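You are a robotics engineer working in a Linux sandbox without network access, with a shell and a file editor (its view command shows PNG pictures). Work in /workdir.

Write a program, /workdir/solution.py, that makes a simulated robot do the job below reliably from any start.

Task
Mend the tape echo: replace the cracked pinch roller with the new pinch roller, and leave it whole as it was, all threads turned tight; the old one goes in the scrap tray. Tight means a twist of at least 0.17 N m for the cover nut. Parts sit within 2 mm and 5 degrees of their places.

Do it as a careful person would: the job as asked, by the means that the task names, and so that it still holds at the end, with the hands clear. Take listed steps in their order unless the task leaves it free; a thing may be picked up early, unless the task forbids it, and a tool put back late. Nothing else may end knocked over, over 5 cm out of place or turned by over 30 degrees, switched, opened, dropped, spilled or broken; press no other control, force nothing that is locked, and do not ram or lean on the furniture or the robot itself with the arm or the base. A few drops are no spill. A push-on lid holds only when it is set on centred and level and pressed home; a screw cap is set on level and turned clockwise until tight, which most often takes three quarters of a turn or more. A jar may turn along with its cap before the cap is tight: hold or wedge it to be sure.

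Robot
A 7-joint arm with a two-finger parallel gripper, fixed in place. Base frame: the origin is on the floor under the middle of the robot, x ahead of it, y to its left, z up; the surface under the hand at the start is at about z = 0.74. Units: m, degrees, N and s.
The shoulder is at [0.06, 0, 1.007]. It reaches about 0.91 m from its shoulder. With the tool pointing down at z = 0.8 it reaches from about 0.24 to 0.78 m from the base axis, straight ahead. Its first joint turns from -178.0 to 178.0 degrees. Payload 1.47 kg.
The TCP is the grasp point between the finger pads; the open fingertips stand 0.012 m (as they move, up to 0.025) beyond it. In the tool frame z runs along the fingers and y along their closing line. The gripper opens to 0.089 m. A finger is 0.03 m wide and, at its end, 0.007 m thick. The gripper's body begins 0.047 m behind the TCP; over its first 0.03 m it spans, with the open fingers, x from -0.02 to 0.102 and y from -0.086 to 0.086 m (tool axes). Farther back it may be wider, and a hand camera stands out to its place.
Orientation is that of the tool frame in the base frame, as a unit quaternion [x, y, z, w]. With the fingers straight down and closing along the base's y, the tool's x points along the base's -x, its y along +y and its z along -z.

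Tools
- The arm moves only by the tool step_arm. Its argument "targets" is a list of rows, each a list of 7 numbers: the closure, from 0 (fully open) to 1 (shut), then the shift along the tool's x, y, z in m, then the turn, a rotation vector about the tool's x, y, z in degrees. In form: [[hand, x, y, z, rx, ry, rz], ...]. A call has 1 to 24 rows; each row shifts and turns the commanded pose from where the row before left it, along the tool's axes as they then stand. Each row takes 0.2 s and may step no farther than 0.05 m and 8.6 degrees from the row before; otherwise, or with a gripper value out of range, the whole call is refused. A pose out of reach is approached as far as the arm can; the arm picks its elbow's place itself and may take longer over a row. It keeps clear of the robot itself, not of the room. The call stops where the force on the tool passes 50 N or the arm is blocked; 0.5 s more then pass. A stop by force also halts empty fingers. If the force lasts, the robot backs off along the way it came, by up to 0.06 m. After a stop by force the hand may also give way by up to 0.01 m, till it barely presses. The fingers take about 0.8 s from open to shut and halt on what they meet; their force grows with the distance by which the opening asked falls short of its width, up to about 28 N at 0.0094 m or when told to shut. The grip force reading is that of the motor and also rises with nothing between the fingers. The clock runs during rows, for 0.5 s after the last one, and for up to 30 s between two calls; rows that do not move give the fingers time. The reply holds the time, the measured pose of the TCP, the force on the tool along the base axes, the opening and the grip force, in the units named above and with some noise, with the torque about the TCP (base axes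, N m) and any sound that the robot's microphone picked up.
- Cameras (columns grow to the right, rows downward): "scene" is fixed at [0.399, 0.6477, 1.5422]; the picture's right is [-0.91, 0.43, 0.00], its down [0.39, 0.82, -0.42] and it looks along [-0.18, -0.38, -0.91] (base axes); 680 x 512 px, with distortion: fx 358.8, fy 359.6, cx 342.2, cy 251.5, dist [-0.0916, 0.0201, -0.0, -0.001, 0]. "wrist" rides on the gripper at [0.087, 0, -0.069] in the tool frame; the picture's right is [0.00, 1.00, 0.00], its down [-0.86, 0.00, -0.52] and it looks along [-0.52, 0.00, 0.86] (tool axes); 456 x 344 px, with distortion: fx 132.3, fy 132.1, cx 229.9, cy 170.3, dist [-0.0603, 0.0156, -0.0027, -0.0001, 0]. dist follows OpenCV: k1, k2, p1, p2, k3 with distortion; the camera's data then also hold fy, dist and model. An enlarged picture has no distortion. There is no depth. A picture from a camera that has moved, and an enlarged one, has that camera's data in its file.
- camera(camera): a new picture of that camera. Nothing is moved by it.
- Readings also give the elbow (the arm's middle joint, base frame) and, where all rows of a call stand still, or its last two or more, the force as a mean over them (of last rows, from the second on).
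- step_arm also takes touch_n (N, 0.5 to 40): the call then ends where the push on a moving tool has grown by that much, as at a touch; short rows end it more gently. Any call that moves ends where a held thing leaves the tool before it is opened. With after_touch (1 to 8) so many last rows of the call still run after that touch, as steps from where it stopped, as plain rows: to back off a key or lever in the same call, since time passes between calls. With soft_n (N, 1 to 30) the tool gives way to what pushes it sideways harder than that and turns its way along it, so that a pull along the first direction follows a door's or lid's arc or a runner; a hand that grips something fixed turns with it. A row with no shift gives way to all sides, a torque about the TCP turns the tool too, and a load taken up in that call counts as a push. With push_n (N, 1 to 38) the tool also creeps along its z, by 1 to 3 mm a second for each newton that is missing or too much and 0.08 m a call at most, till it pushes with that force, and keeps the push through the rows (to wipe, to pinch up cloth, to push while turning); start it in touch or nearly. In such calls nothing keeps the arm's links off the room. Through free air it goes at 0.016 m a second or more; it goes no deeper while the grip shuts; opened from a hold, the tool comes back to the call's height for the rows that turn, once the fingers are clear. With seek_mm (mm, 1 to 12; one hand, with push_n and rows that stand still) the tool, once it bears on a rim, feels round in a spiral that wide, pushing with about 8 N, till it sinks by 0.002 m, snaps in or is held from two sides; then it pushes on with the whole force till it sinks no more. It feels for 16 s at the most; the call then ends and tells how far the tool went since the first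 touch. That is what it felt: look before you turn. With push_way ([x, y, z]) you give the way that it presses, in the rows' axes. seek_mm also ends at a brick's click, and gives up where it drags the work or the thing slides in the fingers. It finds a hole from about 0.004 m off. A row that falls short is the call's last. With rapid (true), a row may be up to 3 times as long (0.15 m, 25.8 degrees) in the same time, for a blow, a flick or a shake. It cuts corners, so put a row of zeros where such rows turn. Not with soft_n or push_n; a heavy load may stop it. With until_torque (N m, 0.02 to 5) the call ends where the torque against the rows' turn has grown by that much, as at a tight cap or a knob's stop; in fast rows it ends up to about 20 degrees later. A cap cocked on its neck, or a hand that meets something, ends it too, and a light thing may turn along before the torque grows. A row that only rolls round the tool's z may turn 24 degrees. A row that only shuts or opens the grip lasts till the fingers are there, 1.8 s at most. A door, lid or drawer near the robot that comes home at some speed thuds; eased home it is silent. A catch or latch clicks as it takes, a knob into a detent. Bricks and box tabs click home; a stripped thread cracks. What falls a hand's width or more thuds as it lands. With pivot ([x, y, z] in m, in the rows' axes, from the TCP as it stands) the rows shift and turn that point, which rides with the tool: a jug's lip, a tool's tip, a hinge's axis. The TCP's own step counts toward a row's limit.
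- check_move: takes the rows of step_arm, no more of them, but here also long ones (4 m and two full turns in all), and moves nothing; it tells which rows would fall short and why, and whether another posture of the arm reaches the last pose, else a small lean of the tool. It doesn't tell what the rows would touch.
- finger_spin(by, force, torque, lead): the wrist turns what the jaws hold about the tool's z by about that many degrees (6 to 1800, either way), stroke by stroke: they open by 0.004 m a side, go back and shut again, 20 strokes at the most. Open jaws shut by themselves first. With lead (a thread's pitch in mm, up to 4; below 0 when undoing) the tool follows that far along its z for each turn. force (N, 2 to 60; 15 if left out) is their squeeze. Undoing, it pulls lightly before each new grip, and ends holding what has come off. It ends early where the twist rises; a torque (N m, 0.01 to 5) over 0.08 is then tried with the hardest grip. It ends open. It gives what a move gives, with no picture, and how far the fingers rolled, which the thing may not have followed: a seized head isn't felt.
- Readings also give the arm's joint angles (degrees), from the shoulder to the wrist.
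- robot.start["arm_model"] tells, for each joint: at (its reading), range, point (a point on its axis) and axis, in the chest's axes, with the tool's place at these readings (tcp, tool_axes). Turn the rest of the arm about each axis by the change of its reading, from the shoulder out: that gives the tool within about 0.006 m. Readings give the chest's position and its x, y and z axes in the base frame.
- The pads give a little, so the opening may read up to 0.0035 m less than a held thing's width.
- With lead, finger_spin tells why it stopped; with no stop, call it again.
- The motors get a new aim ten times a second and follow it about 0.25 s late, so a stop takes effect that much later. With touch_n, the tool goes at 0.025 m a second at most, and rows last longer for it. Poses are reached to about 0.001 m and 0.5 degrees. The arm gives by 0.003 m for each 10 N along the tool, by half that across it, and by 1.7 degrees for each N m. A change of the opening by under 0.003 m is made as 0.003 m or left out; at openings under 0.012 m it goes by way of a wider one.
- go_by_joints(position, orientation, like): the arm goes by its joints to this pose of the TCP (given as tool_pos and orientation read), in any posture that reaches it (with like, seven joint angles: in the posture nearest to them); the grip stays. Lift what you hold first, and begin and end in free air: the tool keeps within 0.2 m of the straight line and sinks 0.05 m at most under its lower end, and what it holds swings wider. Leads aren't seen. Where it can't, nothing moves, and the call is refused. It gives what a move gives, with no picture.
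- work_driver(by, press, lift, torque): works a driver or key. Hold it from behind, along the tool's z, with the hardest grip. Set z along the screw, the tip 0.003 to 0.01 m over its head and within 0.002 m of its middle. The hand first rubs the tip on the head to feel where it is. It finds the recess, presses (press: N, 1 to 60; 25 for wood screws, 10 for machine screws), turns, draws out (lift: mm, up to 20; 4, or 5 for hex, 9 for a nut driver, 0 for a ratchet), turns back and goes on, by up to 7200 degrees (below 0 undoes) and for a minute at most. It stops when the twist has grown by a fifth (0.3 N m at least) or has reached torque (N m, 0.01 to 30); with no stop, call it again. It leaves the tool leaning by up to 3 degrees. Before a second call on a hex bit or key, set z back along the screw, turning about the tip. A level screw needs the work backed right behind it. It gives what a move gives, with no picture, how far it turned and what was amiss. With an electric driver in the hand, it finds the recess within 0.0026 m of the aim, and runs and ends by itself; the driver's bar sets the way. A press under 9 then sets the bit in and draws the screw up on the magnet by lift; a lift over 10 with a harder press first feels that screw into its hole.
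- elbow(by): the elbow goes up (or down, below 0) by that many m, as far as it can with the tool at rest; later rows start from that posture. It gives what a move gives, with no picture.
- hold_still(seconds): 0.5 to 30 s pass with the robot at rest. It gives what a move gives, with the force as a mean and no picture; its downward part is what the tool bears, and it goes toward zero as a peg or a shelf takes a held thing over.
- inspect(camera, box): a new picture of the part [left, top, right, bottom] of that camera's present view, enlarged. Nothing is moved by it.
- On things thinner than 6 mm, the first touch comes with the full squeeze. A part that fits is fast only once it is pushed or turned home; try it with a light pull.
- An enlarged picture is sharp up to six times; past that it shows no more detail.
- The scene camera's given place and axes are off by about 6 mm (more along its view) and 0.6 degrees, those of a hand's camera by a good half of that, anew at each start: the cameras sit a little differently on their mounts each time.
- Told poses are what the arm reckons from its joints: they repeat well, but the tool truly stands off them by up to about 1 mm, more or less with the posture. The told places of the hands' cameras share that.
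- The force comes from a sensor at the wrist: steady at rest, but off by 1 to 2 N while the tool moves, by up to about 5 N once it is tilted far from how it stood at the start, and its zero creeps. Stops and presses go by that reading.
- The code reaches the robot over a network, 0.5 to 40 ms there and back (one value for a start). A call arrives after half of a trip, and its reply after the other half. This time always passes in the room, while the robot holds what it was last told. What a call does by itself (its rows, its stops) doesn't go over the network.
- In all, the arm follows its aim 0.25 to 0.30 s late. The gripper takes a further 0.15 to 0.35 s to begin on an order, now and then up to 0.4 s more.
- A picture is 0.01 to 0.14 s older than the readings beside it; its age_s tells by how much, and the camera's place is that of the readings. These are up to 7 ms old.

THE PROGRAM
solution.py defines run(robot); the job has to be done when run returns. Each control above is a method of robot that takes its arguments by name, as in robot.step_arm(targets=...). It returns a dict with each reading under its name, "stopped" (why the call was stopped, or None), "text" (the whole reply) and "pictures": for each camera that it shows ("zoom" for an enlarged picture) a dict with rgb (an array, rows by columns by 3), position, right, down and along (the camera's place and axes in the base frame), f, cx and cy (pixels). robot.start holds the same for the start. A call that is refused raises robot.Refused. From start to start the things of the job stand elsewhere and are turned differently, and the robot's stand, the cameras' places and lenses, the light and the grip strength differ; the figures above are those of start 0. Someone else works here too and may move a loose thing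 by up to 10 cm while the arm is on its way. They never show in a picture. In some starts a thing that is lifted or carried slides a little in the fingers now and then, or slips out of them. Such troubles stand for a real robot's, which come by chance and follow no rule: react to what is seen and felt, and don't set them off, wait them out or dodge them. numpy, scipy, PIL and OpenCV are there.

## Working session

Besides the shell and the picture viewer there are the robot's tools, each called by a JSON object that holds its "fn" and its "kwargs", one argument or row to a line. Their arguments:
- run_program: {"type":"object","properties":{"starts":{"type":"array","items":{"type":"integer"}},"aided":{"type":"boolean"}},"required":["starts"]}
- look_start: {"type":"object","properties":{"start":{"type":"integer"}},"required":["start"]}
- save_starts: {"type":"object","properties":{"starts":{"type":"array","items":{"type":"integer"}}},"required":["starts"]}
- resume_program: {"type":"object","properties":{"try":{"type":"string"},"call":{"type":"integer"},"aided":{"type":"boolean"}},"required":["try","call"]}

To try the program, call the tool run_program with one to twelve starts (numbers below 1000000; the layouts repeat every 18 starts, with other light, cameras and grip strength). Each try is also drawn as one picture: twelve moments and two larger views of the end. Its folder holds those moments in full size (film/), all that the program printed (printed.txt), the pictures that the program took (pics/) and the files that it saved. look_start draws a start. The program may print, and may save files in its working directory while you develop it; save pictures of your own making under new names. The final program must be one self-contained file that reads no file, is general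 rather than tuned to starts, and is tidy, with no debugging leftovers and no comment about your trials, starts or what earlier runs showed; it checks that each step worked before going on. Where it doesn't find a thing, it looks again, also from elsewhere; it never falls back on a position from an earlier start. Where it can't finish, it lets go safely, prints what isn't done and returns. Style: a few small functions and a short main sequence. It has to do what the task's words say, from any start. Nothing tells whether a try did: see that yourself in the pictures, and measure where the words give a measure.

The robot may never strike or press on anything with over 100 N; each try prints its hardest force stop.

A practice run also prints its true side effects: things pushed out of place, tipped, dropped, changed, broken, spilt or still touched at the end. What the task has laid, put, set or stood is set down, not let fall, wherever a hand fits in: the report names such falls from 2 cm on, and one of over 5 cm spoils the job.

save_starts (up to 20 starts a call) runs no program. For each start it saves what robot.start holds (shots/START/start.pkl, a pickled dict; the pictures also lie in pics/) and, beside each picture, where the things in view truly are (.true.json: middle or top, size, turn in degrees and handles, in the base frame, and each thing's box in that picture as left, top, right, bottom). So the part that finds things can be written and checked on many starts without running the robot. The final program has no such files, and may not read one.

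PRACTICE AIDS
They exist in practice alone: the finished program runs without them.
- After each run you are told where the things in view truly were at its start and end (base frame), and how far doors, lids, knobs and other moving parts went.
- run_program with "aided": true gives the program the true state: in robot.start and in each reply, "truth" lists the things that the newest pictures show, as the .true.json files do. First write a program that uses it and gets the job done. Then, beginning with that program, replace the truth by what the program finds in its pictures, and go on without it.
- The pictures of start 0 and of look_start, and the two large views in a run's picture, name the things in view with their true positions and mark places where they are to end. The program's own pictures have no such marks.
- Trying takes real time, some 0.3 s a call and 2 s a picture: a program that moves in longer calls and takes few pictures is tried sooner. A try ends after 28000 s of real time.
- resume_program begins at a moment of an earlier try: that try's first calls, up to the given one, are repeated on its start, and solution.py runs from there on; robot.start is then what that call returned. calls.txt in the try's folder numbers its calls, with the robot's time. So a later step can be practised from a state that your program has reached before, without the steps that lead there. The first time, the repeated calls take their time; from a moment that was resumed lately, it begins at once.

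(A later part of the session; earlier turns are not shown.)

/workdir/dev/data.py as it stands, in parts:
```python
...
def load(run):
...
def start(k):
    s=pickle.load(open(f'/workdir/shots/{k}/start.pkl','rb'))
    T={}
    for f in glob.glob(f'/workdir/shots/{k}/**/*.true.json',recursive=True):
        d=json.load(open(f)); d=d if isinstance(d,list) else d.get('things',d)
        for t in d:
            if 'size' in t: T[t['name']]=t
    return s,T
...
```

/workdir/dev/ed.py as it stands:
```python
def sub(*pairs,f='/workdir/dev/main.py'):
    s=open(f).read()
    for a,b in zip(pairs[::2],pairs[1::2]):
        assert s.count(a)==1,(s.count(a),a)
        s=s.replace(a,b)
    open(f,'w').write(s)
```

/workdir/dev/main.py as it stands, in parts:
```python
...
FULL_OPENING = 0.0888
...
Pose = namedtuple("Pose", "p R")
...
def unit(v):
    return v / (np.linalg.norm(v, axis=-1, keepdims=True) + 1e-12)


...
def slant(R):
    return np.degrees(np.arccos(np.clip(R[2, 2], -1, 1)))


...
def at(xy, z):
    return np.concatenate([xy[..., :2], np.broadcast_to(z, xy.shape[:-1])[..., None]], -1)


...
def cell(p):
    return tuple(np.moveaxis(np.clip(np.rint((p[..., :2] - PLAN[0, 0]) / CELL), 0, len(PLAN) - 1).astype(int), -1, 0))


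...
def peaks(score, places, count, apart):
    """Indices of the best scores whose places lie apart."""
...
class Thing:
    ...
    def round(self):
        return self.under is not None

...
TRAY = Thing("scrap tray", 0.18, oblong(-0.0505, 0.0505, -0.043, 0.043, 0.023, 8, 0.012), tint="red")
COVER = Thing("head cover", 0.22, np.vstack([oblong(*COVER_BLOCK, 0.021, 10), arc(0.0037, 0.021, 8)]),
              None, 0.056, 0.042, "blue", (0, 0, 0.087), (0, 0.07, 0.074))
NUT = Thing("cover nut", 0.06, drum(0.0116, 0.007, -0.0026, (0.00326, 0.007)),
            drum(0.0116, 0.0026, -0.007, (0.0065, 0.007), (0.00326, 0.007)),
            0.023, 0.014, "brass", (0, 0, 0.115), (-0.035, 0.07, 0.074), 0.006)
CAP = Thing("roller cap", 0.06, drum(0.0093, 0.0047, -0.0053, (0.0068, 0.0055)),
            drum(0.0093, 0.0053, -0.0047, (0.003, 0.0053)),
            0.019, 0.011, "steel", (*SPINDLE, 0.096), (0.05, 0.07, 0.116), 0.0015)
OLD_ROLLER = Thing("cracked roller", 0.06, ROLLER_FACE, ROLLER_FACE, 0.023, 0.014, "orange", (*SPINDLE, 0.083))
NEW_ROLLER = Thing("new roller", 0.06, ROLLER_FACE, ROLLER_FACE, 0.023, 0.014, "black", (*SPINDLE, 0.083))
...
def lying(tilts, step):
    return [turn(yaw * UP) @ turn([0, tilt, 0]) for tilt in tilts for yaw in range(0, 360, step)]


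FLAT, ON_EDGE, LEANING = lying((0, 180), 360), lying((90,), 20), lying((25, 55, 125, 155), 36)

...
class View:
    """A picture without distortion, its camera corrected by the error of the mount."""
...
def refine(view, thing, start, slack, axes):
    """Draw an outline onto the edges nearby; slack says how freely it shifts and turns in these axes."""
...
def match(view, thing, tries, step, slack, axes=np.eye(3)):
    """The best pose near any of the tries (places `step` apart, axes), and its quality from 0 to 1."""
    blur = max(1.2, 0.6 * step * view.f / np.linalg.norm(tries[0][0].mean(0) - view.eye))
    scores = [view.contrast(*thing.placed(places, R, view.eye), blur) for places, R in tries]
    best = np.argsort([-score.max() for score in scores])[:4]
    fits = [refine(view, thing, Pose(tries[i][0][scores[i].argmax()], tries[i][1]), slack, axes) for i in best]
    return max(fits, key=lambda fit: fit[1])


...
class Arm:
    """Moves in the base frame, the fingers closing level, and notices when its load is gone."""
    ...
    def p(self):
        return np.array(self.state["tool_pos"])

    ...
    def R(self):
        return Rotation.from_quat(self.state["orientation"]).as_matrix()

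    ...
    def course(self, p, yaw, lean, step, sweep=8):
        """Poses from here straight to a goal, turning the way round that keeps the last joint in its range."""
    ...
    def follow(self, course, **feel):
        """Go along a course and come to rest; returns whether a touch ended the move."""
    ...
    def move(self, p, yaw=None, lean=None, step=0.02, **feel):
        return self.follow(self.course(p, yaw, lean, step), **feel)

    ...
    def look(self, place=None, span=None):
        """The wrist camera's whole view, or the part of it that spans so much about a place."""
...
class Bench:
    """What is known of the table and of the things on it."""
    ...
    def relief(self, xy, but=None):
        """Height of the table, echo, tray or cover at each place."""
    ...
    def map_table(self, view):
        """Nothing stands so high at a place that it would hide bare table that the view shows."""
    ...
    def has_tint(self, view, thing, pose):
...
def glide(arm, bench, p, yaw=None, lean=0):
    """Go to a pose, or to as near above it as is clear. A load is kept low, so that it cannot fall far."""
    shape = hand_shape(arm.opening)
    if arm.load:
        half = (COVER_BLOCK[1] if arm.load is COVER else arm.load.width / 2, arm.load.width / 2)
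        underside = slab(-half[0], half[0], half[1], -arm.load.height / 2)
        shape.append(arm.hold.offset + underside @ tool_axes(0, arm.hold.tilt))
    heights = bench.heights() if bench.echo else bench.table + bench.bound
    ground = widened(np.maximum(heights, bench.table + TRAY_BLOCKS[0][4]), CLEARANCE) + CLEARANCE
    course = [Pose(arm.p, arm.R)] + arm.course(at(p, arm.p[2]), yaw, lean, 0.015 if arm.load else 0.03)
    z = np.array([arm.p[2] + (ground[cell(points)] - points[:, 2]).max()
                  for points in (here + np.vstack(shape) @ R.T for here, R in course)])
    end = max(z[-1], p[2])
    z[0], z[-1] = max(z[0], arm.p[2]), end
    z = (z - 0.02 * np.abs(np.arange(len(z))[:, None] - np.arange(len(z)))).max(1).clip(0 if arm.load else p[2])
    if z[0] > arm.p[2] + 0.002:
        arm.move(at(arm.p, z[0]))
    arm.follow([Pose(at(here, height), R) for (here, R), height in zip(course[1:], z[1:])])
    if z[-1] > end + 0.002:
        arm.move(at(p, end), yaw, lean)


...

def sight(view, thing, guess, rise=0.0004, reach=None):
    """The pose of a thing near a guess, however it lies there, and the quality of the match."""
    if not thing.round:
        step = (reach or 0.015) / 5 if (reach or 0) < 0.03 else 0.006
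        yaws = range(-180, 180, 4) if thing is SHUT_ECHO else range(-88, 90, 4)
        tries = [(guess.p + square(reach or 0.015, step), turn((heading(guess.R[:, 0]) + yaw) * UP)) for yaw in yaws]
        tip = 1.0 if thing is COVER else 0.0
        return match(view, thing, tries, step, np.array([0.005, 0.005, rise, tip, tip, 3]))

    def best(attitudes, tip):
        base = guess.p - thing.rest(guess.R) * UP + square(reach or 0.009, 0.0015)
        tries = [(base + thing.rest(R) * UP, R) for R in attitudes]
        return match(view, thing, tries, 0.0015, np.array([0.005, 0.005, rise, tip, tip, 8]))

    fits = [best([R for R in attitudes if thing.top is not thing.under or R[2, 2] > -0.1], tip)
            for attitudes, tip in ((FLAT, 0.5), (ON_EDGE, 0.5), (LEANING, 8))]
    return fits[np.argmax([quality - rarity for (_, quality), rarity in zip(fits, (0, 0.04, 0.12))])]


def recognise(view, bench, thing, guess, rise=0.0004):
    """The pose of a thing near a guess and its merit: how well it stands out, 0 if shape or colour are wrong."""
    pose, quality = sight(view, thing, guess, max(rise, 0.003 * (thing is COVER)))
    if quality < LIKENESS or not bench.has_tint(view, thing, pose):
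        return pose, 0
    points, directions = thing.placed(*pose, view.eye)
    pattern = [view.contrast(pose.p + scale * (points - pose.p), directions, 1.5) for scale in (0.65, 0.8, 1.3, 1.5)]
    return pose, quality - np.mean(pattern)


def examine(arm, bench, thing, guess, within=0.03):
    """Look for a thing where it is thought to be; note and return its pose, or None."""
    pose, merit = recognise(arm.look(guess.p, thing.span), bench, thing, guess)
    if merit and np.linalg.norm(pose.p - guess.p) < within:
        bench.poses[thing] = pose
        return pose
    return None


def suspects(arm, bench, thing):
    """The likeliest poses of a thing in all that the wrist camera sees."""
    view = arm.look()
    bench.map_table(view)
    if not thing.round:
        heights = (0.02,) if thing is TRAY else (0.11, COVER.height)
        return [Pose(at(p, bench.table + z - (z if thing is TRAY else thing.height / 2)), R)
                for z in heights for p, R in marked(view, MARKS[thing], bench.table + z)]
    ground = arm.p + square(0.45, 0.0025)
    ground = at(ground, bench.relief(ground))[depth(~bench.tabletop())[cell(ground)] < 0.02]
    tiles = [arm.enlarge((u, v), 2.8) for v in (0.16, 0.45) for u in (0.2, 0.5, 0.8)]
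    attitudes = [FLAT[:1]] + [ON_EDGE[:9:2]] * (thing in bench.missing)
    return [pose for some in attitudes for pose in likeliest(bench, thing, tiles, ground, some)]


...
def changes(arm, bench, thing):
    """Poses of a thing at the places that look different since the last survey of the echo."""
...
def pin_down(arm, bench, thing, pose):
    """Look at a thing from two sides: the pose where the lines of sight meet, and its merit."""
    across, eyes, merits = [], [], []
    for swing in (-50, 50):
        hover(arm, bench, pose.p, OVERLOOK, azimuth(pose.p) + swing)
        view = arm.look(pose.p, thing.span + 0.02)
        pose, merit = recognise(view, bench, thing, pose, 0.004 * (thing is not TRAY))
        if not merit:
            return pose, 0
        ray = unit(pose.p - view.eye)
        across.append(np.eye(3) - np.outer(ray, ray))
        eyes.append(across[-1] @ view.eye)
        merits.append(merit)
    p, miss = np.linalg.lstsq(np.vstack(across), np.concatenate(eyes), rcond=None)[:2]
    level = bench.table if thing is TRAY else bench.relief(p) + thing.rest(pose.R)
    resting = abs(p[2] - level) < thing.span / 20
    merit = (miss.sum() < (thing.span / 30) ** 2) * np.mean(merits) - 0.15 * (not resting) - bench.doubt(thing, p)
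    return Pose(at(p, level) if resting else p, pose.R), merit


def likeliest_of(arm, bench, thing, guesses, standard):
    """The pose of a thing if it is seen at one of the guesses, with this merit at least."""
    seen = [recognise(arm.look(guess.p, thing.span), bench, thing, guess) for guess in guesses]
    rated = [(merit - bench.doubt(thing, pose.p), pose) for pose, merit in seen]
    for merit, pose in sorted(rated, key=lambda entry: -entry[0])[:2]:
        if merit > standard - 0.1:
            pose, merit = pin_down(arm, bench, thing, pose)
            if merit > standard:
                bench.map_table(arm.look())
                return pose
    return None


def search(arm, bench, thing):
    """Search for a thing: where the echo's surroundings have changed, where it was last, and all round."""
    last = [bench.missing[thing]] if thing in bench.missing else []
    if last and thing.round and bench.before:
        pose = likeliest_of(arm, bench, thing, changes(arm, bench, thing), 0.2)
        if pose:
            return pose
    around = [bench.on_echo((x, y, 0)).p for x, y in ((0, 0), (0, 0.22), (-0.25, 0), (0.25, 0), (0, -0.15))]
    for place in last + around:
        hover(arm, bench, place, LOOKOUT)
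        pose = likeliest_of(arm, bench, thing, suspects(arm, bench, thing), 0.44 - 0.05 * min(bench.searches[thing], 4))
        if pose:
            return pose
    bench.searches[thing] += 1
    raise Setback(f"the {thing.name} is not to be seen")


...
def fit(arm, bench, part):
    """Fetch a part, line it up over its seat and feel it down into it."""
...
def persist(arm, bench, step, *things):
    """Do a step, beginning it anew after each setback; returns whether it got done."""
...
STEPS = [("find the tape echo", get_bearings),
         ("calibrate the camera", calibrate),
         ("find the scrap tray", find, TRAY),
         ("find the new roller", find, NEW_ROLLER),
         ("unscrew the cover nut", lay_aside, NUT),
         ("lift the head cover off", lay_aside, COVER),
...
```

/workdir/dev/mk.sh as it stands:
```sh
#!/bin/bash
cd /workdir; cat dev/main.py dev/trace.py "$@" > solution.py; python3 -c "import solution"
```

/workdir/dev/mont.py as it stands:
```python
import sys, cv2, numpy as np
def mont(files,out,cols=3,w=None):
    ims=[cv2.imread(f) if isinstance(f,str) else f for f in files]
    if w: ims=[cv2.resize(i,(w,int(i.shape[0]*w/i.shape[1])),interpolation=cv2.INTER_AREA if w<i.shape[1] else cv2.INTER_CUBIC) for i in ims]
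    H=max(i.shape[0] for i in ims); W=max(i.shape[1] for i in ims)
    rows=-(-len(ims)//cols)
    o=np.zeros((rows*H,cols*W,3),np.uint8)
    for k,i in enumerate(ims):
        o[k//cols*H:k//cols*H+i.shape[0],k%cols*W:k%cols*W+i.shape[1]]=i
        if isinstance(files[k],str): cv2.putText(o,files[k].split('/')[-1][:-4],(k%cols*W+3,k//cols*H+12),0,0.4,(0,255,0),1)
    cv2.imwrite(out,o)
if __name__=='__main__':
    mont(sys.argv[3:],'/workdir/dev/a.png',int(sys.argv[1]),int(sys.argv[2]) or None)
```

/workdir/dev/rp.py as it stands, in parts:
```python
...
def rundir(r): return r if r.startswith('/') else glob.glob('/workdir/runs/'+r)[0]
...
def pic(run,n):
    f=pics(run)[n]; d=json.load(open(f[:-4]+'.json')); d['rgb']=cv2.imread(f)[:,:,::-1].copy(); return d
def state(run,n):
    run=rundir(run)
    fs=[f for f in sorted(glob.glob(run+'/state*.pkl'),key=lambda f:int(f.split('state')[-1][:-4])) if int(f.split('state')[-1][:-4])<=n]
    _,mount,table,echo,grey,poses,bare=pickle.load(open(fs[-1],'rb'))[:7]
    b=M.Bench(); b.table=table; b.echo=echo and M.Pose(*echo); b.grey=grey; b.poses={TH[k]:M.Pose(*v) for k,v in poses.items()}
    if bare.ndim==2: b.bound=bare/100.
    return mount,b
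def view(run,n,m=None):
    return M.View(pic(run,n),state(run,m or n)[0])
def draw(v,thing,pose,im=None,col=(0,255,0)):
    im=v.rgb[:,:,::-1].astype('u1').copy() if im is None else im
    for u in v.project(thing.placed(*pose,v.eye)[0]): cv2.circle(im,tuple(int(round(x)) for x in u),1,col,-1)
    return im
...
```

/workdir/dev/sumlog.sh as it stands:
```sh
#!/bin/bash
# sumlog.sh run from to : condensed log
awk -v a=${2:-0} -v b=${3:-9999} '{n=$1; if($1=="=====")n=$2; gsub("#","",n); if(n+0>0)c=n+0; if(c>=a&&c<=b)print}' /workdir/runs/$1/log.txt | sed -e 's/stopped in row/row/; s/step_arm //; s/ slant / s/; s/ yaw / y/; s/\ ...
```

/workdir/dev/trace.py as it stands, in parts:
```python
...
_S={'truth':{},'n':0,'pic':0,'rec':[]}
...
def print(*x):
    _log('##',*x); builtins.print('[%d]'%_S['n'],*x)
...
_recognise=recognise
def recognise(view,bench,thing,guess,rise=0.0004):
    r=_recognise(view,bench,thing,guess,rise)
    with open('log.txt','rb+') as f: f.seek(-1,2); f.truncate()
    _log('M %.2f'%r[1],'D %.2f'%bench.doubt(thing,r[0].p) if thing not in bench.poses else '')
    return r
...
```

{"fn": "run_program", "kwargs": {
  "starts": [2,8,4,3],
  "aided": true
}}

```text
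start 2: the program ran to its end; ended at 85 s after 70 calls; force stops 0; side effects: none; picture: runs/019_start2/film.png
truly, at the start (base frame, m): tape echo middle [0.641, -0.106, 0.8], turned -123.0 degrees; new pinch roller middle [0.783, 0.246, 0.747], turned 127.0 degrees; head cover middle [0.611, -0.087, 0.827], turned -123.0 degrees; cover nut middle [0.611, -0.087, 0.855], turned -123.0 degrees; scrap tray top [0.714, 0.141, 0.744], turned -146.0 degrees; tape echo time knob middle [0.566, -0.057, 0.778], turned to 135.0 degrees (shut 0.0, open 270.0); tape echo repeat knob middle [0.543, -0.093, 0.778], turned to 135.0 degrees (shut 0.0, open 270.0); tape echo mix knob middle [0.52, -0.128, 0.778], turned to 135.0 degrees (shut 0.0, open 270.0); scrap tray middle [0.714, 0.141, 0.753], turned -146.0 degrees
truly, at the end (base frame, m): tape echo middle [0.641, -0.106, 0.8], turned -123.0 degrees; new pinch roller middle [0.783, 0.246, 0.747], turned 127.0 degrees; head cover middle [0.611, -0.087, 0.827], turned -123.0 degrees; cover nut middle [0.611, -0.087, 0.855], turned -123.0 degrees; scrap tray top [0.714, 0.141, 0.744], turned -146.0 degrees; scrap tray middle [0.714, 0.141, 0.753], turned -146.0 degrees; tape echo leaflet middle [0.953, 0.033, 0.873], turned -93.0 degrees; tape echo time knob middle [0.566, -0.057, 0.778], turned to 135.0 degrees (shut 0.0, open 270.0); tape echo repeat knob middle [0.543, -0.093, 0.778], turned to 135.0 degrees (shut 0.0, open 270.0); tape echo mix knob middle [0.52, -0.128, 0.778], turned to 135.0 degrees (shut 0.0, open 270.0)
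truly, parts that move: tape echo time knob turns from 0 (shut) to 270 (open) degrees: 135 at the start, 135 to 135 on the way, 135 at the end; tape echo repeat knob turns from 0 (shut) to 270 (open) degrees: 135 at the start, 135 to 135 on the way, 135 at the end; tape echo mix knob turns from 0 (shut) to 270 (open) degrees: 135 at the start, 135 to 135 on the way, 135 at the end; blue card box left front ear turns from 90 (shut) to 0 (open) degrees: -0 at the start, -0 to -0 on the way, -0 at the end; blue card box left side turns from 90 (shut) to 0 (open) degrees: 0 at the start, 0 to 0 on the way, 0 at the end; blue card box left back ear turns from 90 (shut) to 0 (open) degrees: 0 at the start, 0 to 0 on the way, 0 at the end; blue card box front wall turns from 90 (shut) to 0 (open) degrees: -0 at the start, -0 to -0 on the way, -0 at the end; blue card box wall top turns from 90 (shut) to 0 (open) degrees: -0 at the start, -0 to -0 on the way, -0 at the end
[46] Setback: row 1 steps farther than a row can; nothing moved
[48] Setback: row 1 steps farther than a row can; nothing moved
[50] Setback: row 1 steps farther than a row can; nothing moved
[52] Setback: row 1 steps farther than a row can; nothing moved
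[54] Setback: row 1 steps farther than a row can; nothing moved
[56] Setback: row 1 steps farther than a row can; nothing moved
[58] Setback: row 1 steps farther than a row can; nothing moved
[60] Setback: row 1 steps farther than a row can; nothing moved
[62] Not done: find the new roller; unscrew the cover nut; lift the head cover off; pull the roller cap off; put the cracked roller in the scrap tray; fit the new roller; press the roller cap on; put the head cover back; screw the cover nut tight

start 8: the program ran to its end; ended at 934 s after 404 calls; force stops 0; side effects: none; picture: runs/019_start8/film.png
truly, at the start (base frame, m): tape echo middle [0.592, 0.024, 0.8], turned -91.0 degrees; new pinch roller middle [0.821, 0.042, 0.747], turned 98.0 degrees; head cover middle [0.556, 0.024, 0.827], turned -91.0 degrees; cover nut middle [0.556, 0.024, 0.855], turned -91.0 degrees; scrap tray top [0.666, 0.229, 0.744], turned 95.0 degrees; tape echo mix knob middle [0.502, -0.059, 0.778], turned to 135.0 degrees (shut 0.0, open 270.0); tape echo repeat knob middle [0.502, -0.017, 0.778], turned to 135.0 degrees (shut 0.0, open 270.0); tape echo time knob middle [0.502, 0.025, 0.778], turned to 135.0 degrees (shut 0.0, open 270.0); badge tin middle [0.52, -0.315, 0.749], turned -78.0 degrees
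truly, at the end (base frame, m): tape echo middle [0.592, 0.024, 0.8], turned -91.0 degrees; head cover middle [0.556, 0.024, 0.827], turned -91.0 degrees; cover nut middle [0.556, 0.024, 0.855], turned -133.0 degrees; cracked pinch roller middle [0.665, 0.228, 0.751], turned -1.0 degrees; scrap tray top [0.666, 0.229, 0.744], turned 95.0 degrees; tape echo time knob middle [0.502, 0.025, 0.778], turned to 135.0 degrees (shut 0.0, open 270.0); tape echo repeat knob middle [0.502, -0.017, 0.778], turned to 135.0 degrees (shut 0.0, open 270.0); tape echo mix knob middle [0.502, -0.059, 0.778], turned to 135.0 degrees (shut 0.0, open 270.0); scrap tray middle [0.666, 0.229, 0.753], turned 95.0 degrees; badge tin middle [0.52, -0.315, 0.749], turned -78.0 degrees; memory stick pack middle [0.62, -0.315, 0.748], turned -6.0 degrees; tape echo leaflet middle [0.976, -0.039, 0.873], turned -84.0 degrees; cased cassette middle [0.75, -0.328, 0.775], turned 0.0 degrees
truly, parts that move: tape echo mix knob turns from 0 (shut) to 270 (open) degrees: 135 at the start, 135 to 135 on the way, 135 at the end; tape echo repeat knob turns from 0 (shut) to 270 (open) degrees: 135 at the start, 135 to 135 on the way, 135 at the end; tape echo time knob turns from 0 (shut) to 270 (open) degrees: 135 at the start, 135 to 135 on the way, 135 at the end; blue card box left side turns from 90 (shut) to 0 (open) degrees: 0 at the start, 0 to 0 on the way, 0 at the end; blue card box left front ear turns from 90 (shut) to 0 (open) degrees: -0 at the start, -0 to -0 on the way, -0 at the end; blue card box left back ear turns from 90 (shut) to 0 (open) degrees: 0 at the start, 0 to 0 on the way, 0 at the end; blue card box wall top turns from 90 (shut) to 0 (open) degrees: -0 at the start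, -0 to -0 on the way, -0 at the end; blue card box inner wall turns from 90 (shut) to 0 (open) degrees: 0 at the start, 0 to 0 on the way, 0 at the end
[198] Setback: the new roller has left the fingers
[404] The tape echo is mended.

start 4: the program ran to its end; ended at 896 s after 413 calls; force stops 0; side effects: none; picture: runs/019_start4/film.png
truly, at the start (base frame, m): tape echo middle [0.39, 0.454, 0.8], turned -49.0 degrees; new pinch roller middle [0.481, 0.541, 0.747], turned -48.0 degrees; head cover middle [0.364, 0.43, 0.827], turned -49.0 degrees; cover nut middle [0.364, 0.43, 0.855], turned -49.0 degrees; scrap tray top [0.211, 0.602, 0.744], turned -96.0 degrees; tape echo mix knob middle [0.378, 0.331, 0.778], turned to 135.0 degrees (shut 0.0, open 270.0); tape echo repeat knob middle [0.35, 0.363, 0.778], turned to 135.0 degrees (shut 0.0, open 270.0); tape echo time knob middle [0.323, 0.395, 0.778], turned to 135.0 degrees (shut 0.0, open 270.0); badge tin middle [0.59, 0.216, 0.749], turned -33.0 degrees; memory stick pack middle [0.661, 0.286, 0.748], turned 39.0 degrees; blue card box left front ear middle [0.659, 0.163, 0.741], turned to -0.0 degrees (shut 90.0, open 0.0)
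truly, at the end (base frame, m): tape echo middle [0.39, 0.453, 0.8], turned -49.0 degrees; head cover middle [0.365, 0.43, 0.827], turned -49.0 degrees; cover nut middle [0.364, 0.43, 0.855], turned 111.0 degrees; cracked pinch roller middle [0.211, 0.6, 0.751], turned -70.0 degrees; scrap tray top [0.212, 0.602, 0.744], turned -96.0 degrees; tape echo time knob middle [0.323, 0.395, 0.778], turned to 135.0 degrees (shut 0.0, open 270.0); tape echo repeat knob middle [0.35, 0.363, 0.778], turned to 135.0 degrees (shut 0.0, open 270.0); tape echo mix knob middle [0.378, 0.331, 0.778], turned to 135.0 degrees (shut 0.0, open 270.0); scrap tray middle [0.212, 0.602, 0.753], turned -96.0 degrees; badge tin middle [0.59, 0.216, 0.749], turned -33.0 degrees; memory stick pack middle [0.661, 0.286, 0.748], turned 39.0 degrees; cased cassette middle [0.763, 0.369, 0.775], turned 45.0 degrees; tape echo leaflet middle [0.605, 0.786, 0.873], turned -58.0 degrees
truly, parts that move: tape echo mix knob turns from 0 (shut) to 270 (open) degrees: 135 at the start, 135 to 135 on the way, 135 at the end; tape echo repeat knob turns from 0 (shut) to 270 (open) degrees: 135 at the start, 135 to 135 on the way, 135 at the end; tape echo time knob turns from 0 (shut) to 270 (open) degrees: 135 at the start, 135 to 135 on the way, 135 at the end; blue card box left front ear turns from 90 (shut) to 0 (open) degrees: -0 at the start, -0 to -0 on the way, -0 at the end; blue card box left side turns from 90 (shut) to 0 (open) degrees: 0 at the start, 0 to 0 on the way, 0 at the end; blue card box left back ear turns from 90 (shut) to 0 (open) degrees: 0 at the start, 0 to 0 on the way, 0 at the end; blue card box front wall turns from 90 (shut) to 0 (open) degrees: -0 at the start, -0 to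 -0 on the way, -0 at the end
[131] Setback: something is in the hand's way
[174] Setback: the cracked roller does not lie as it did
[188] Setback: the cracked roller does not lie as it did
[204] Setback: the cracked roller does not lie as it did
[413] The tape echo is mended.

start 3: the program ran to its end; ended at 82 s after 67 calls; force stops 0; side effects: none; picture: runs/019_start3/film.png
truly, at the start (base frame, m): tape echo middle [0.575, 0.094, 0.8], turned -44.0 degrees; new pinch roller middle [0.465, 0.337, 0.747], turned 75.0 degrees; head cover middle [0.551, 0.069, 0.827], turned -44.0 degrees; cover nut middle [0.551, 0.069, 0.855], turned -44.0 degrees; scrap tray top [0.651, 0.334, 0.744], turned 14.0 degrees; tape echo repeat knob middle [0.544, 0.0, 0.778], turned to 135.0 degrees (shut 0.0, open 270.0); tape echo mix knob middle [0.574, -0.029, 0.778], turned to 135.0 degrees (shut 0.0, open 270.0); badge tin middle [0.47, -0.165, 0.749], turned -78.0 degrees; tape echo time knob middle [0.513, 0.03, 0.778], turned to 135.0 degrees (shut 0.0, open 270.0); memory stick pack middle [0.57, -0.165, 0.748], turned -6.0 degrees; blue card box left front ear middle [0.482, -0.251, 0.741], turned to -0.0 degrees (shut 90.0, open 0.0); blue card box left side middle [0.583, -0.251, 0.741], turned to 0.0 degrees (shut 90.0, open 0.0); cased cassette middle [0.7, -0.178, 0.775], turned 0.0 degrees
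truly, at the end (base frame, m): tape echo middle [0.575, 0.094, 0.8], turned -44.0 degrees; new pinch roller middle [0.465, 0.337, 0.747], turned 75.0 degrees; head cover middle [0.551, 0.069, 0.827], turned -44.0 degrees; cover nut middle [0.551, 0.069, 0.855], turned -44.0 degrees; scrap tray top [0.651, 0.334, 0.744], turned 14.0 degrees; scrap tray middle [0.651, 0.334, 0.753], turned 14.0 degrees; tape echo leaflet middle [0.847, 0.224, 0.873], turned -93.0 degrees; tape echo time knob middle [0.513, 0.03, 0.778], turned to 135.0 degrees (shut 0.0, open 270.0)
truly, parts that move: tape echo repeat knob turns from 0 (shut) to 270 (open) degrees: 135 at the start, 135 to 135 on the way, 135 at the end; tape echo mix knob turns from 0 (shut) to 270 (open) degrees: 135 at the start, 135 to 135 on the way, 135 at the end; tape echo time knob turns from 0 (shut) to 270 (open) degrees: 135 at the start, 135 to 135 on the way, 135 at the end; blue card box left front ear turns from 90 (shut) to 0 (open) degrees: -0 at the start, -0 to -0 on the way, -0 at the end; blue card box left side turns from 90 (shut) to 0 (open) degrees: 0 at the start, 0 to 0 on the way, 0 at the end; blue card box left back ear turns from 90 (shut) to 0 (open) degrees: 0 at the start, 0 to 0 on the way, 0 at the end; blue card box left lid wing turns from 90 (shut) to 0 (open) degrees: 0 at the start, 0 to 0 on the way, 0 at the end
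[43] Setback: row 1 steps farther than a row can; nothing moved
[45] Setback: row 1 steps farther than a row can; nothing moved
[47] Setback: row 1 steps farther than a row can; nothing moved
[49] Setback: row 1 steps farther than a row can; nothing moved
[51] Setback: row 1 steps farther than a row can; nothing moved
[53] Setback: row 1 steps farther than a row can; nothing moved
[55] Setback: row 1 steps farther than a row can; nothing moved
[57] Setback: row 1 steps farther than a row can; nothing moved
[59] Not done: find the new roller; unscrew the cover nut; lift the head cover off; pull the roller cap off; put the cracked roller in the scrap tray; fit the new roller; press the roller cap on; put the head cover back; screw the cover nut tight
```

```bash
cd /workdir/dev; ./sumlog.sh 019_start8 33 70; ./sumlog.sh 019_start8 165 275; echo; ./sumlog.sh 019_start4 120 232; grep -c . ../runs/019_start2/log.txt; ./sumlog.sh 019_start2 40 48
```

```text
 #36 scrap tray q 0.79 [0.6662 0.2295 0.74 ] s0 y95.3 err [ 0.2 0.5 -13. ] tilt 0 M 0.52 D 0.00
 #37 scrap tray q 0.47 [0.7505 -0.3461 0.7402] s0 y0.3 err [ 84.5 -575.1 -12.8] tilt 0 M 0.21 D 0.00
 #40 scrap tray q 0.94 [0.6658 0.229 0.74 ] s0 y95.0 err [-0.2 -0. -13. ] tilt 0 M 0.70 D 0.00
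 #42 scrap tray q 0.77 [0.6653 0.2304 0.74 ] s0 y95.1 err [-0.7 1.4 -13. ] tilt 0 M 0.57 D 0.00
 42 pin_down scrap tray [0.6649 0.2295 0.7402] err [-1.1 0.5 -12.8] tilt 0 M 0.64
===== 43 find new roller t 68.8
 #53 new roller q 0.75 [0.5255 -0.3188 0.7472] s0 y-107.8 err [-295.5 -360.8 0.2] tilt 0 M 0.32 D 0.00
 #54 new roller q 0.58 [0.8214 0.0414 0.7472] s0 y-177.1 err [0.4 -0.6 0.2] tilt 0 M 0.39 D 0.00
 #55 new roller q 0.52 [0.7791 -0.3843 0.7536] s47 y-84.4 err [-41.9 -426.3 6.6] tilt 0 M 0.00 D 0.00
 #56 new roller q 0.66 [0.5037 -0.3251 0.7536] s59 y-170.1 err [-317.3 -367.1 6.6] tilt 0 M 0.40 D 0.00
 #58 new roller q 0.56 [0.5048 -0.3168 0.7511] s90 y-161.8 err [-316.2 -358.8 4.1] tilt 0 M 0.34 D 0.00
 #60 new roller q 0.52 [0.5031 -0.3151 0.7503] s90 y-2.0 err [-317.9 -357.1 3.3] tilt 0 M 0.29 D 0.00
 60 pin_down new roller [0.5039 -0.3157 0.7517] err [-317.1 -357.7 4.7] tilt 0 M 0.31
 #62 new roller q 0.91 [0.8211 0.041 0.7474] s0 y104.2 err [0.1 -1. 0.4] tilt 0 M 0.66 D 0.00
 #64 new roller q 0.94 [0.8213 0.0413 0.7478] s0 y162.3 err [0.3 -0.7 0.8] tilt 0 M 0.65 D 0.00
 64 pin_down new roller [0.8213 0.0411 0.7472] err [0.3 -0.9 0.2] tilt 0 M 0.65
===== 65 lay_aside cover nut t 93.9
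 #69 tape echo q 0.70 [0.5564 0.0236 0.7399] s0 y-90.5 
 #168 cracked roller q 0.92 [0.6661 0.2286 0.7852] s0 y-175.5 err [0.1 -0.4 0.2] tilt 0 hold [0.4 0. 20.4] tilt 0.1 kept 0.91 slid 0.92
 170 {'touch_n': 2.5} t 423.7 [0.6664, 0.2269, 0.7714] F [0.5, -0.2, 0.0] w 0.0227 gf 27.7 row 8: touch 
 #175 cracked roller q 0.90 [0.6654 0.2273 0.7512] s0 y76.4 err [0.4 -0.7 0.2] tilt 0 M 0.59 
 #176 scrap tray q 0.85 [0.6661 0.2284 0.7404] s0 y95.1 err [ 0.1 -0.6 -12.6] tilt 0 M 0.66 
===== 176 put_back new roller t 431.7
 #180 tape echo q 0.98 [0.5568 0.0238 0.7402] s0 y-90.5 
 #183 new roller q 0.90 [0.8211 0.0412 0.7472] s0 y6.0 err [0.1 -0.8 0.2] tilt 0 M 0.67 
 185 best_stance new roller at [0.8211 0.0412 0.7472] rel -7 lean 24 x -0.010 [1, 1, 1, 1, 45, 0]
 #190 new roller q 0.88 [0.8212 0.0415 0.7473] s0 y48.5 err [0.2 -0.5 0.3] tilt 0 M 0.68 
 #195 new roller q 0.85 [0.8212 0.041 0.7591] s0 y-25.5 err [-0.8 -1. -0.9] tilt 1 hold [-9.4 -0. 21.7] tilt 24.1 kept 0.84 slid 0.85
 197 best_stance new roller at [0.608 -0.18 0.7472] rel -78 lean 24 x -0.009 [0, 0, 0, 0, 0, 0]
 198 {} t 461.1 [0.8204, 0.0416, 0.8819] F [0.9, -0.4, 1.5] w 0.0 gf 22.9 row 6: the held thing left the tool 
## Setback: the new roller has left the fingers
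 203 changes new roller []
 #213 new roller q 0.75 [0.5254 -0.319 0.7472] s0 y-49.6 err [-295.6 -360. 0.2] tilt 0 M 0.34 D 0.00
 #214 new roller q 0.53 [0.5772 0.0644 0.8397] s90 y86.8 err [-243.8 23.4 92.7] tilt 0 M 0.25 D 0.00
 #215 new roller q 0.94 [0.8216 0.0404 0.7472] s0 y163.4 err [0.6 -0.6 0.2] tilt 0 M 0.52 D 0.15
 #216 new roller q 0.40 [0.5755 0.0806 0.8352] s0 y-99.8 err [-245.5 39.6 88.2] tilt 0 M 0.00 D 0.00
 #217 new roller q 0.35 [0.4694 -0.1985 0.7472] s0 y180.0 err [-351.6 -239.5 0.2] tilt 0 M 0.00 D 0.00
 #218 new roller q 0.35 [0.4992 -0.1799 0.7472] s0 y79.3 err [-321.8 -220.9 0.2] tilt 0 M 0.00 D 0.00
 #219 new roller q 0.36 [0.6587 -0.0421 0.8127] s0 y-171.4 err [-162.3 -83.1 65.7] tilt 0 M 0.00 D 0.00
 #220 new roller q 0.63 [0.5479 0.0899 0.8226] s64 y179.2 err [-273.1 48.9 75.6] tilt 0 M 0.41 D 0.00
 #223 new roller q 0.53 [0.5474 0.0866 0.8235] s64 y178.7 err [-273.6 45.6 76.5] tilt 0 M 0.47 D 0.00
 #225 new roller q 0.37 [0.556 0.0768 0.8199] s90 y65.6 err [-265. 35.8 72.9] tilt 0 M 0.00 D 0.00
 225 pin_down new roller [0.556 0.0768 0.8199] err [-265. 35.8 72.9] tilt 0 M 0.00
 #227 new roller q 0.92 [0.8206 0.0404 0.7474] s0 y72.6 err [-0.4 -0.6 0.4] tilt 0 M 0.65 D 0.15
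 #229 new roller q 0.94 [0.8208 0.0409 0.7478] s0 y-143.9 err [-0.2 -0.1 0.8] tilt 0 M 0.64 D 0.15
 229 pin_down new roller [0.8208 0.0406 0.7472] err [-0.2 -0.4 0.2] tilt 0 M 0.49
 #234 tape echo q 0.98 [0.5569 0.0238 0.7401] s0 y-90.5 
 #237 new roller q 0.90 [0.8207 0.0406 0.7473] s0 y14.3 err [-0.3 -0.4 0.3] tilt 0 M 0.67 
 239 best_stance new roller at [0.8207 0.0406 0.7473] rel 3 lean 36 x -0.011 [1, 0, 0, 0, 45, 1]
 #243 new roller q 0.82 [0.8208 0.0407 0.7473] s0 y176.9 err [-0.2 -0.3 0.3] tilt 0 M 0.63 
 #248 new roller q 0.85 [0.8206 0.0403 0.7597] s0 y0.0 err [-0.4 -0.7 -0.3] tilt 0 hold [-11.2 0. 21.1] tilt 36.1 kept 0.85 slid 0.85
 250 best_stance new roller at [0.608 -0.18 0.7472] rel -68 lean 36 x -0.011 [0, 0, 0, 0, 0, 0]
 #253 new roller q 0.86 [0.608 -0.18 0.7849] s0 y-47.1 err [-0. -1. -0.1] tilt 0 hold [-11.3 0.1 21.1] tilt 36.2 kept 0.86 slid 0.86
 255 {'touch_n': 2.5} t 541.3 [0.6058, -0.1824, 0.7706] F [2.2, -0.3, 0.9] w 0.0227 gf 27.8 row 7: touch 
 #261 tape echo q 0.97 [0.5567 0.0234 0.7401] s0 y-90.5 
 #264 new roller q 0.85 [0.6081 -0.1805 0.7472] s0 y102.5 err [0.1 -1.5 0.2] tilt 0 M 0.56 
 266 best_stance new roller at [0.6081 -0.1805 0.7472] rel 52 lean 0 x 0.000 [0, 0, 0, 0, 0, 0]
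 #270 new roller q 0.87 [0.6078 -0.1799 0.7472] s0 y-39.5 err [-0.2 -0.9 0.2] tilt 0 M 0.70 
 #275 new roller q 0.81 [0.6081 -0.1798 0.7589] s0 y127.4 err [0.1 -0.8 -0.1] tilt 0 hold [-0.1 0. 20. ] tilt -0.1 kept 0.79 slid 0.81

 #123 tape echo q 0.95 [0.3637 0.4308 0.7401] s0 y-49.0 
 #125 roller cap q 0.64 [0.3919 0.3888 0.8362] s180 y-48.7 err [-0.1 -0.2 0.2] tilt 0 M 0.43 
 127 best_stance roller cap at [0.3919 0.3888 0.8362] rel 80 lean 60 x -0.012 [45, 1, 15, 7, 1, 0]
 131 {'touch_n': 5} t 345.3 [0.351, 0.4126, 0.8804] F [0.6, -1.2, 0.5] w 0.0348 gf 0.1 row 4: touch 
## Setback: something is in the hand's way
 #134 roller cap q 0.70 [0.3915 0.3885 0.8362] s180 y-15.4 err [-0.5 -0.5 0.2] tilt 0 M 0.47 
 #138 tape echo q 0.95 [0.3639 0.4307 0.7401] s0 y-49.0 
 #140 roller cap q 0.64 [0.3921 0.3886 0.8362] s0 y99.7 err [0.1 -0.4 0.2] tilt 0 M 0.38 
 #145 roller cap q 0.77 [0.3917 0.3882 0.8361] s0 y-177.7 err [-0.3 -0.8 0.1] tilt 0 M 0.53 
 149 {'soft_n': 2} t 370.1 [0.3942, 0.3932, 0.8692] F [0.3, -1.0, -0.1] w 0.0189 gf 27.5 pop 
 #150 roller cap q 0.75 [0.3937 0.3914 0.848 ] s3 y79.2 err [-0.3 -0.6 -0. ] tilt 1 hold [-0.1 0.4 21.3] tilt -1.7 kept 0.72 slid 0.75
 152 best_stance roller cap at [0.4495 0.4388 0.8617] rel -2 lean -2 x -0.000 [0, 0, 0, 0, 0, 0]
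 #155 roller cap q 0.72 [0.4495 0.4382 0.8721] s1 y-145.5 err [-0.5 -0.8 -0.9] tilt 2 hold [-0.2 0.4 21.4] tilt -2.6 kept 0.69 slid 0.72
 157 {'touch_n': 2.5} t 377.0 [0.4497, 0.4405, 0.8827] F [0.6, -0.8, 0.5] w 0.0189 gf 28.0 row 8: touch 
 #160 roller cap q 0.69 [0.4497 0.4399 0.8617] s0 y-154.0 err [-0.3 -0.1 0.7] tilt 0 M 0.51 
===== 160 scrap cracked roller t 379.9
 #163 scrap tray q 0.84 [0.2113 0.6004 0.74 ] s0 y84.0 err [ 0.3 -1.6 -13. ] tilt 0 M 0.65 
 #167 tape echo q 0.96 [0.3636 0.4305 0.7401] s0 y-48.9 
 #169 cracked roller q 0.81 [0.3919 0.3883 0.8232] s0 y142.1 err [-0.1 -0.7 0.2] tilt 0 M 0.54 
 #174 cracked roller q 0.44 [0.3948 0.3853 0.8277] s90 y-41.7 err [2.8 -3.7 4.7] tilt 0 M 0.00 
## Setback: the cracked roller does not lie as it did
 #178 scrap tray q 0.88 [0.2114 0.6004 0.7398] s0 y84.0 err [ 0.4 -1.6 -13.2] tilt 0 M 0.69 
 #182 tape echo q 0.96 [0.3638 0.4306 0.7401] s0 y-48.9 
 #184 cracked roller q 0.79 [0.3922 0.3885 0.8232] s0 y157.2 err [0.2 -0.5 0.2] tilt 0 M 0.53 
 #188 cracked roller q 0.45 [0.396 0.3862 0.8277] s90 y138.6 err [4. -2.8 4.7] tilt 0 M 0.00 
## Setback: the cracked roller does not lie as it did
 #193 scrap tray q 0.89 [0.2112 0.6001 0.7397] s0 y84.0 err [ 0.2 -1.9 -13.3] tilt 0 M 0.70 
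 #197 tape echo q 0.97 [0.3636 0.4303 0.7401] s0 y-48.8 
 #199 cracked roller q 0.80 [0.392 0.3882 0.8232] s0 y102.0 err [-0. -0.8 0.2] tilt 0 M 0.54 
 #204 cracked roller q 0.38 [0.3931 0.3894 0.8277] s90 y41.4 err [1.1 0.4 4.7] tilt 0 M 0.00 
## Setback: the cracked roller does not lie as it did
 #208 scrap tray q 0.87 [0.2116 0.6003 0.7395] s0 y84.1 err [ 0.6 -1.7 -13.5] tilt 0 M 0.69 
 #212 tape echo q 0.97 [0.3638 0.4307 0.7401] s0 y-48.8 
 #214 cracked roller q 0.81 [0.392 0.3885 0.8232] s0 y136.4 err [-0. -0.5 0.2] tilt 0 M 0.55 
 #218 cracked roller q 0.73 [0.3922 0.3882 0.8232] s0 y104.0 err [0.2 -0.8 0.2] tilt 0 M 0.56 
 #223 cracked roller q 0.77 [0.3922 0.388 0.8356] s0 y-149.7 err [0.2 -0. 0.6] tilt 0 hold [-0.2 0.4 19.8] tilt -0.1 kept 0.75 slid 0.77
 225 best_stance cracked roller at [0.2116 0.6003 0.7512] rel 56 lean -0 x -0.000 [3, 0, 0, 0, 0, 0]
 #228 cracked roller q 0.85 [0.2124 0.6016 0.7851] s0 y-79.4 err [0.4 -0.4 0.1] tilt 0 hold [-0.4 0.4 19.9] tilt -0.1 kept 0.78 slid 0.85
 230 {'touch_n': 2.5} t 479.2 [0.2112, 0.6008, 0.771] F [0.4, -0.6, 0.3] w 0.0227 gf 28.3 row 8: touch 
39
 #40 scrap tray q 0.82 [0.7137 0.1429 0.7394] s0 y33.8 err [-0.3 1.9 -13.6] tilt 0 M 0.55 D 0.00
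 #42 scrap tray q 0.87 [0.7128 0.1412 0.7394] s0 y33.7 err [-1.2 0.2 -13.6] tilt 0 M 0.68 D 0.00
 #44 scrap tray q 0.83 [0.713 0.1391 0.7394] s0 y34.2 err [-1. -1.9 -13.6] tilt 0 M 0.70 D 0.00
 44 pin_down scrap tray [0.7137 0.1403 0.7395] err [-0.3 -0.7 -13.5] tilt 0 M 0.69
===== 45 find new roller t 68.7
REFUSED row 1 steps farther than a row can; nothing moved
## Setback: row 1 steps farther than a row can; nothing moved
REFUSED row 1 steps farther than a row can; nothing moved
## Setback: row 1 steps farther than a row can; nothing moved
REFUSED row 1 steps farther than a row can; nothing moved
## Setback: row 1 steps farther than a row can; nothing moved
REFUSED row 1 steps farther than a row can; nothing moved
## Setback: row 1 steps farther than a row can; nothing moved
REFUSED row 1 steps farther than a row can; nothing moved
## Setback: row 1 steps farther than a row can; nothing moved
REFUSED row 1 steps farther than a row can; nothing moved
## Setback: row 1 steps farther than a row can; nothing moved
REFUSED row 1 steps farther than a row can; nothing moved
## Setback: row 1 steps farther than a row can; nothing moved
REFUSED row 1 steps farther than a row can; nothing moved
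## Setback: row 1 steps farther than a row can; nothing moved
```

```bash
cd /workdir/dev; python3 - <<'E'
from ed import sub
sub('''    course = [Pose(arm.p, arm.R)] + arm.course(at(p, arm.p[2]), yaw, lean, 0.015 if arm.load else 0.03)
    z = np.array([arm.p[2] + (ground[cell(points)] - points[:, 2]).max()
                  for points in (here + np.vstack(shape) @ R.T for here, R in course)])
    end = max(z[-1], p[2])
    z[0], z[-1] = max(z[0], arm.p[2]), end
    z = (z - 0.02 * np.abs(np.arange(len(z))[:, None] - np.arange(len(z)))).max(1).clip(0 if arm.load else p[2])
    if z[0] > arm.p[2] + 0.002:
        arm.move(at(arm.p, z[0]))
    arm.follow([Pose(at(here, height), R) for (here, R), height in zip(course[1:], z[1:])])
    if z[-1] > end + 0.002:
        arm.move(at(p, end), yaw, lean)
''','''    course = [Pose(arm.p, arm.R)] + arm.course(at(p, arm.p[2]), yaw, lean, 0.015 if arm.load else 0.03)
    z = np.array([arm.p[2] + (ground[cell(points)] - points[:, 2]).max()
                  for points in (here + np.vstack(shape) @ R.T for here, R in course)])
    z = z.clip(0 if arm.load else min(arm.p[2], p[2]))
    end = max(z[-1], p[2])
    z[0], z[-1] = max(z[0], arm.p[2]), end
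    z = (z - 0.02 * np.abs(np.arange(len(z))[:, None] - np.arange(len(z)))).max(1)
    legs = [np.arange(arm.p[2] + 0.02, z[0] + 0.018, 0.02).clip(max=z[0]), *z[1:-1, None],
            np.arange(z[-1], end - 0.018, -0.02).clip(min=end)]
    arm.follow([Pose(at(here, height), R) for (here, R), heights in zip(course, legs) for height in heights])
''',
'''    best = np.argsort([-score.max() for score in scores])[:4]
    fits = [refine(view, thing, Pose(tries[i][0][scores[i].argmax()], tries[i][1]), slack, axes) for i in best]
    return max(fits, key=lambda fit: fit[1])
''','''    starts = [(score[i], Pose(places[i], R)) for score, (places, R) in zip(scores, tries)
              for i in peaks(score, places, 1 + 3 // len(tries), 1.5 * step)]
    best = sorted(starts, key=lambda start: -start[0])[:4]
    return max((refine(view, thing, pose, slack, axes) for _, pose in best), key=lambda fit: fit[1])
''',
'''def sight(view, thing, guess, rise=0.0004, reach=None):
    """The pose of a thing near a guess, however it lies there, and the quality of the match."""''',
'''def sight(view, thing, guess, rise=0.0004, reach=None, trust=0.04):
    """The pose of a thing near a guess, however it lies, and the quality; trust favours the guessed attitude."""''',
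'''    fits = [best([R for R in attitudes if thing.top is not thing.under or R[2, 2] > -0.1], tip)
            for attitudes, tip in ((FLAT, 0.5), (ON_EDGE, 0.5), (LEANING, 8))]
    return fits[np.argmax([quality - rarity for (_, quality), rarity in zip(fits, (0, 0.04, 0.12))])]
''','''    groups = [([R for R in attitudes if thing.top is not thing.under or R[2, 2] > -0.1], tip)
              for attitudes, tip in ((UPRIGHT, 0.5), (UPSIDE_DOWN, 0.5), (ON_EDGE, 0.5), (LEANING, 8))]
    fits = [(best(attitudes, tip), tip) for attitudes, tip in groups if attitudes]
    odds = [quality - 0.012 * tip + trust * (pose.R[:, 2] @ guess.R[:, 2] > 0.95) for (pose, quality), tip in fits]
    return fits[np.argmax(odds)][0]
''',
'''FLAT, ON_EDGE, LEANING = lying((0, 180), 360), lying((90,), 20), lying((25, 55, 125, 155), 36)''',
'''UPRIGHT, UPSIDE_DOWN, ON_EDGE = lying([0], 360), lying([180], 360), lying([90], 20)
LEANING = lying([25, 55, 125, 155], 36)''',
'[FLAT[:1]] + [ON_EDGE[:9:2]]','[UPRIGHT] + [ON_EDGE[:9:2]]',
'def recognise(view, bench, thing, guess, rise=0.0004):','def recognise(view, bench, thing, guess, rise=0.0004, trust=0.04):',
'max(rise, 0.003 * (thing is COVER)))','max(rise, 0.003 * (thing is COVER)), trust=trust)',
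'''bench, thing, guess)
    if merit and np''','''bench, thing, guess, trust=0.15)
    if merit and np''',
'''    if last and thing.round and bench.before:
        pose = likeliest_of(arm, bench, thing, changes(arm, bench, thing), 0.2)
''','''    if last and thing.round and bench.before:
        under = Pose(at(last[0], bench.relief(last[0]) + thing.height / 2), np.eye(3))
        pose = likeliest_of(arm, bench, thing, changes(arm, bench, thing) + [under], 0.2)
''',
'''        ray = unit(pose.p - view.eye)
''','''        bench.map_table(arm.look())
        ray = unit(pose.p - view.eye)
''',
'''            if merit > standard:
                bench.map_table(arm.look())
                return pose''','''            if merit > standard:
                return pose''')
sub('''def recognise(view,bench,thing,guess,rise=0.0004):
    r=_recognise(view,bench,thing,guess,rise)''','''def recognise(view,bench,thing,*a,**k):
    r=_recognise(view,bench,thing,*a,**k)''',f='trace.py')
E
cat > mkres.py <<'E'
"""mkres.py run call exp.py : build solution.py that resumes at a step boundary and runs experiment(arm,bench)"""
import sys,pickle,base64,zlib,os,json,glob
run,n,exp=sys.argv[1:4]; rd='/workdir/runs/'+run
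blob=base64.b64encode(zlib.compress(open('%s/state%03d.pkl'%(rd,int(n)),'rb').read())).decode()
open('/workdir/dev/extra_res.py','w').write('''
import base64,zlib
def _resume(robot):
    n,mount,table,echo,grey,poses,bound,missing=pickle.loads(zlib.decompress(base64.b64decode("%s")))
    TH={t.name:t for t in (TRAY,COVER,NUT,CAP,OLD_ROLLER,NEW_ROLLER)}
    _S['n']=n
    st=robot.hold_still(seconds=0.5); st=dict(st); st['pictures']={'wrist':robot.camera(camera='wrist')['pictures']['wrist']}; robot.start=st
    arm,bench=Arm(robot),Bench(); arm.mount=mount; arm.closure=1-arm.opening/FULL_OPENING
    bench.table,bench.echo,bench.grey,bench.bound=table,Pose(*echo),grey,bound/100.
    bench.poses={TH[k]:Pose(*v) for k,v in poses.items()}; bench.missing={TH[k]:v for k,v in missing.items()}
    experiment(arm,bench)
def _rest(arm,bench,first):
    for step in STEPS[first:]:
        if not persist(arm,bench,*step[1:]): print('FAILED',step[0]); break
    else: print('mended')
    persist(arm,bench,stand_clear)
_run=_resume
'''%blob)
os.system('/workdir/dev/mk.sh dev/extra_res.py dev/'+exp)
E
cat > u11.py <<'E'
from rp import *
from main import *
for run,ns,th in(('019_start4',(174,188,204,218),OLD_ROLLER),('018_start1',(264,276),OLD_ROLLER),('019_start4',(125,134,140),CAP)):
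    rec=pickle.load(open(rundir(run)+'/rec.pkl','rb')); mount,b=state(run,ns[0])
    for n in ns:
        r=[x for x in rec if x[0]==n][-1]; v=View(pic(run,n),mount); v.eye,v.axes=r[5],r[6]
        g=recognise(v,b,th,b.poses[th],trust=.15); print(n,g[0].p-b.poses[th].p,'%.2f'%g[1],round(slant(g[0].R)))
E
python3 u11.py; grep ===== ../runs/019_start4/log.txt
```

```text
174 [-0.0046 -0.0013  0.0001] 0.00 0
188 [-0.0009 -0.0011 -0.    ] 0.00 0
204 [0.0006 0.0003 0.    ] 0.00 0
218 [ 0.0004 -0.0002  0.    ] 0.00 0
264 [-0.0001  0.0002  0.0001] 0.57 0
276 [-0.0002  0.0003  0.0001] 0.55 0
125 [-0.0004  0.0002 -0.    ] 0.37 0
134 [-0.0006  0.0002  0.    ] 0.37 0
140 [-0.0001  0.0003  0.    ] 0.38 0
===== 0 get_bearings t 0.0
===== 15 calibrate t 20.7
===== 33 find scrap tray t 53.8
===== 48 find new roller t 70.5
===== 67 lay_aside cover nut t 88.5
===== 96 lay_aside head cover t 293.8
===== 119 lay_aside roller cap t 329.0
===== 160 scrap cracked roller t 379.9
===== 236 put_back new roller t 486.7
===== 273 press_on roller cap t 533.6
===== 345 put_back head cover t 635.1
===== 375 screw_on cover nut t 677.0
===== 411 stand_clear t 892.8
```

```bash
cd /workdir/dev; cat > u11.py <<'E'
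from rp import *
from main import *
from mont import mont
ims=[]
for run,ns,th in(('019_start4',(174,188,204,218),OLD_ROLLER),('019_start4',(125,134),CAP)):
    rec=pickle.load(open(rundir(run)+'/rec.pkl','rb')); mount,b=state(run,ns[0])
    for n in ns:
        r=[x for x in rec if x[0]==n][-1]; v=View(pic(run,n),mount); v.eye,v.axes=r[5],r[6]
        p,q=sight(v,th,b.poses[th],trust=.15); print(n,p.p-b.poses[th].p,'%.2f'%q,round(slant(p.R)),b.has_tint(v,th,p)); ims.append(draw(v,th,p))
mont(ims,'a.png',3,456)
E
python3 u11.py
```

```text
174 [-0.0046 -0.0013  0.0001] 0.36 0 True
188 [-0.0009 -0.0011 -0.    ] 0.35 0 True
204 [0.0006 0.0003 0.    ] 0.34 0 True
218 [ 0.0004 -0.0002  0.    ] 0.36 0 True
125 [-0.0004  0.0002 -0.    ] 0.63 0 True
134 [-0.0006  0.0002  0.    ] 0.68 0 True
```

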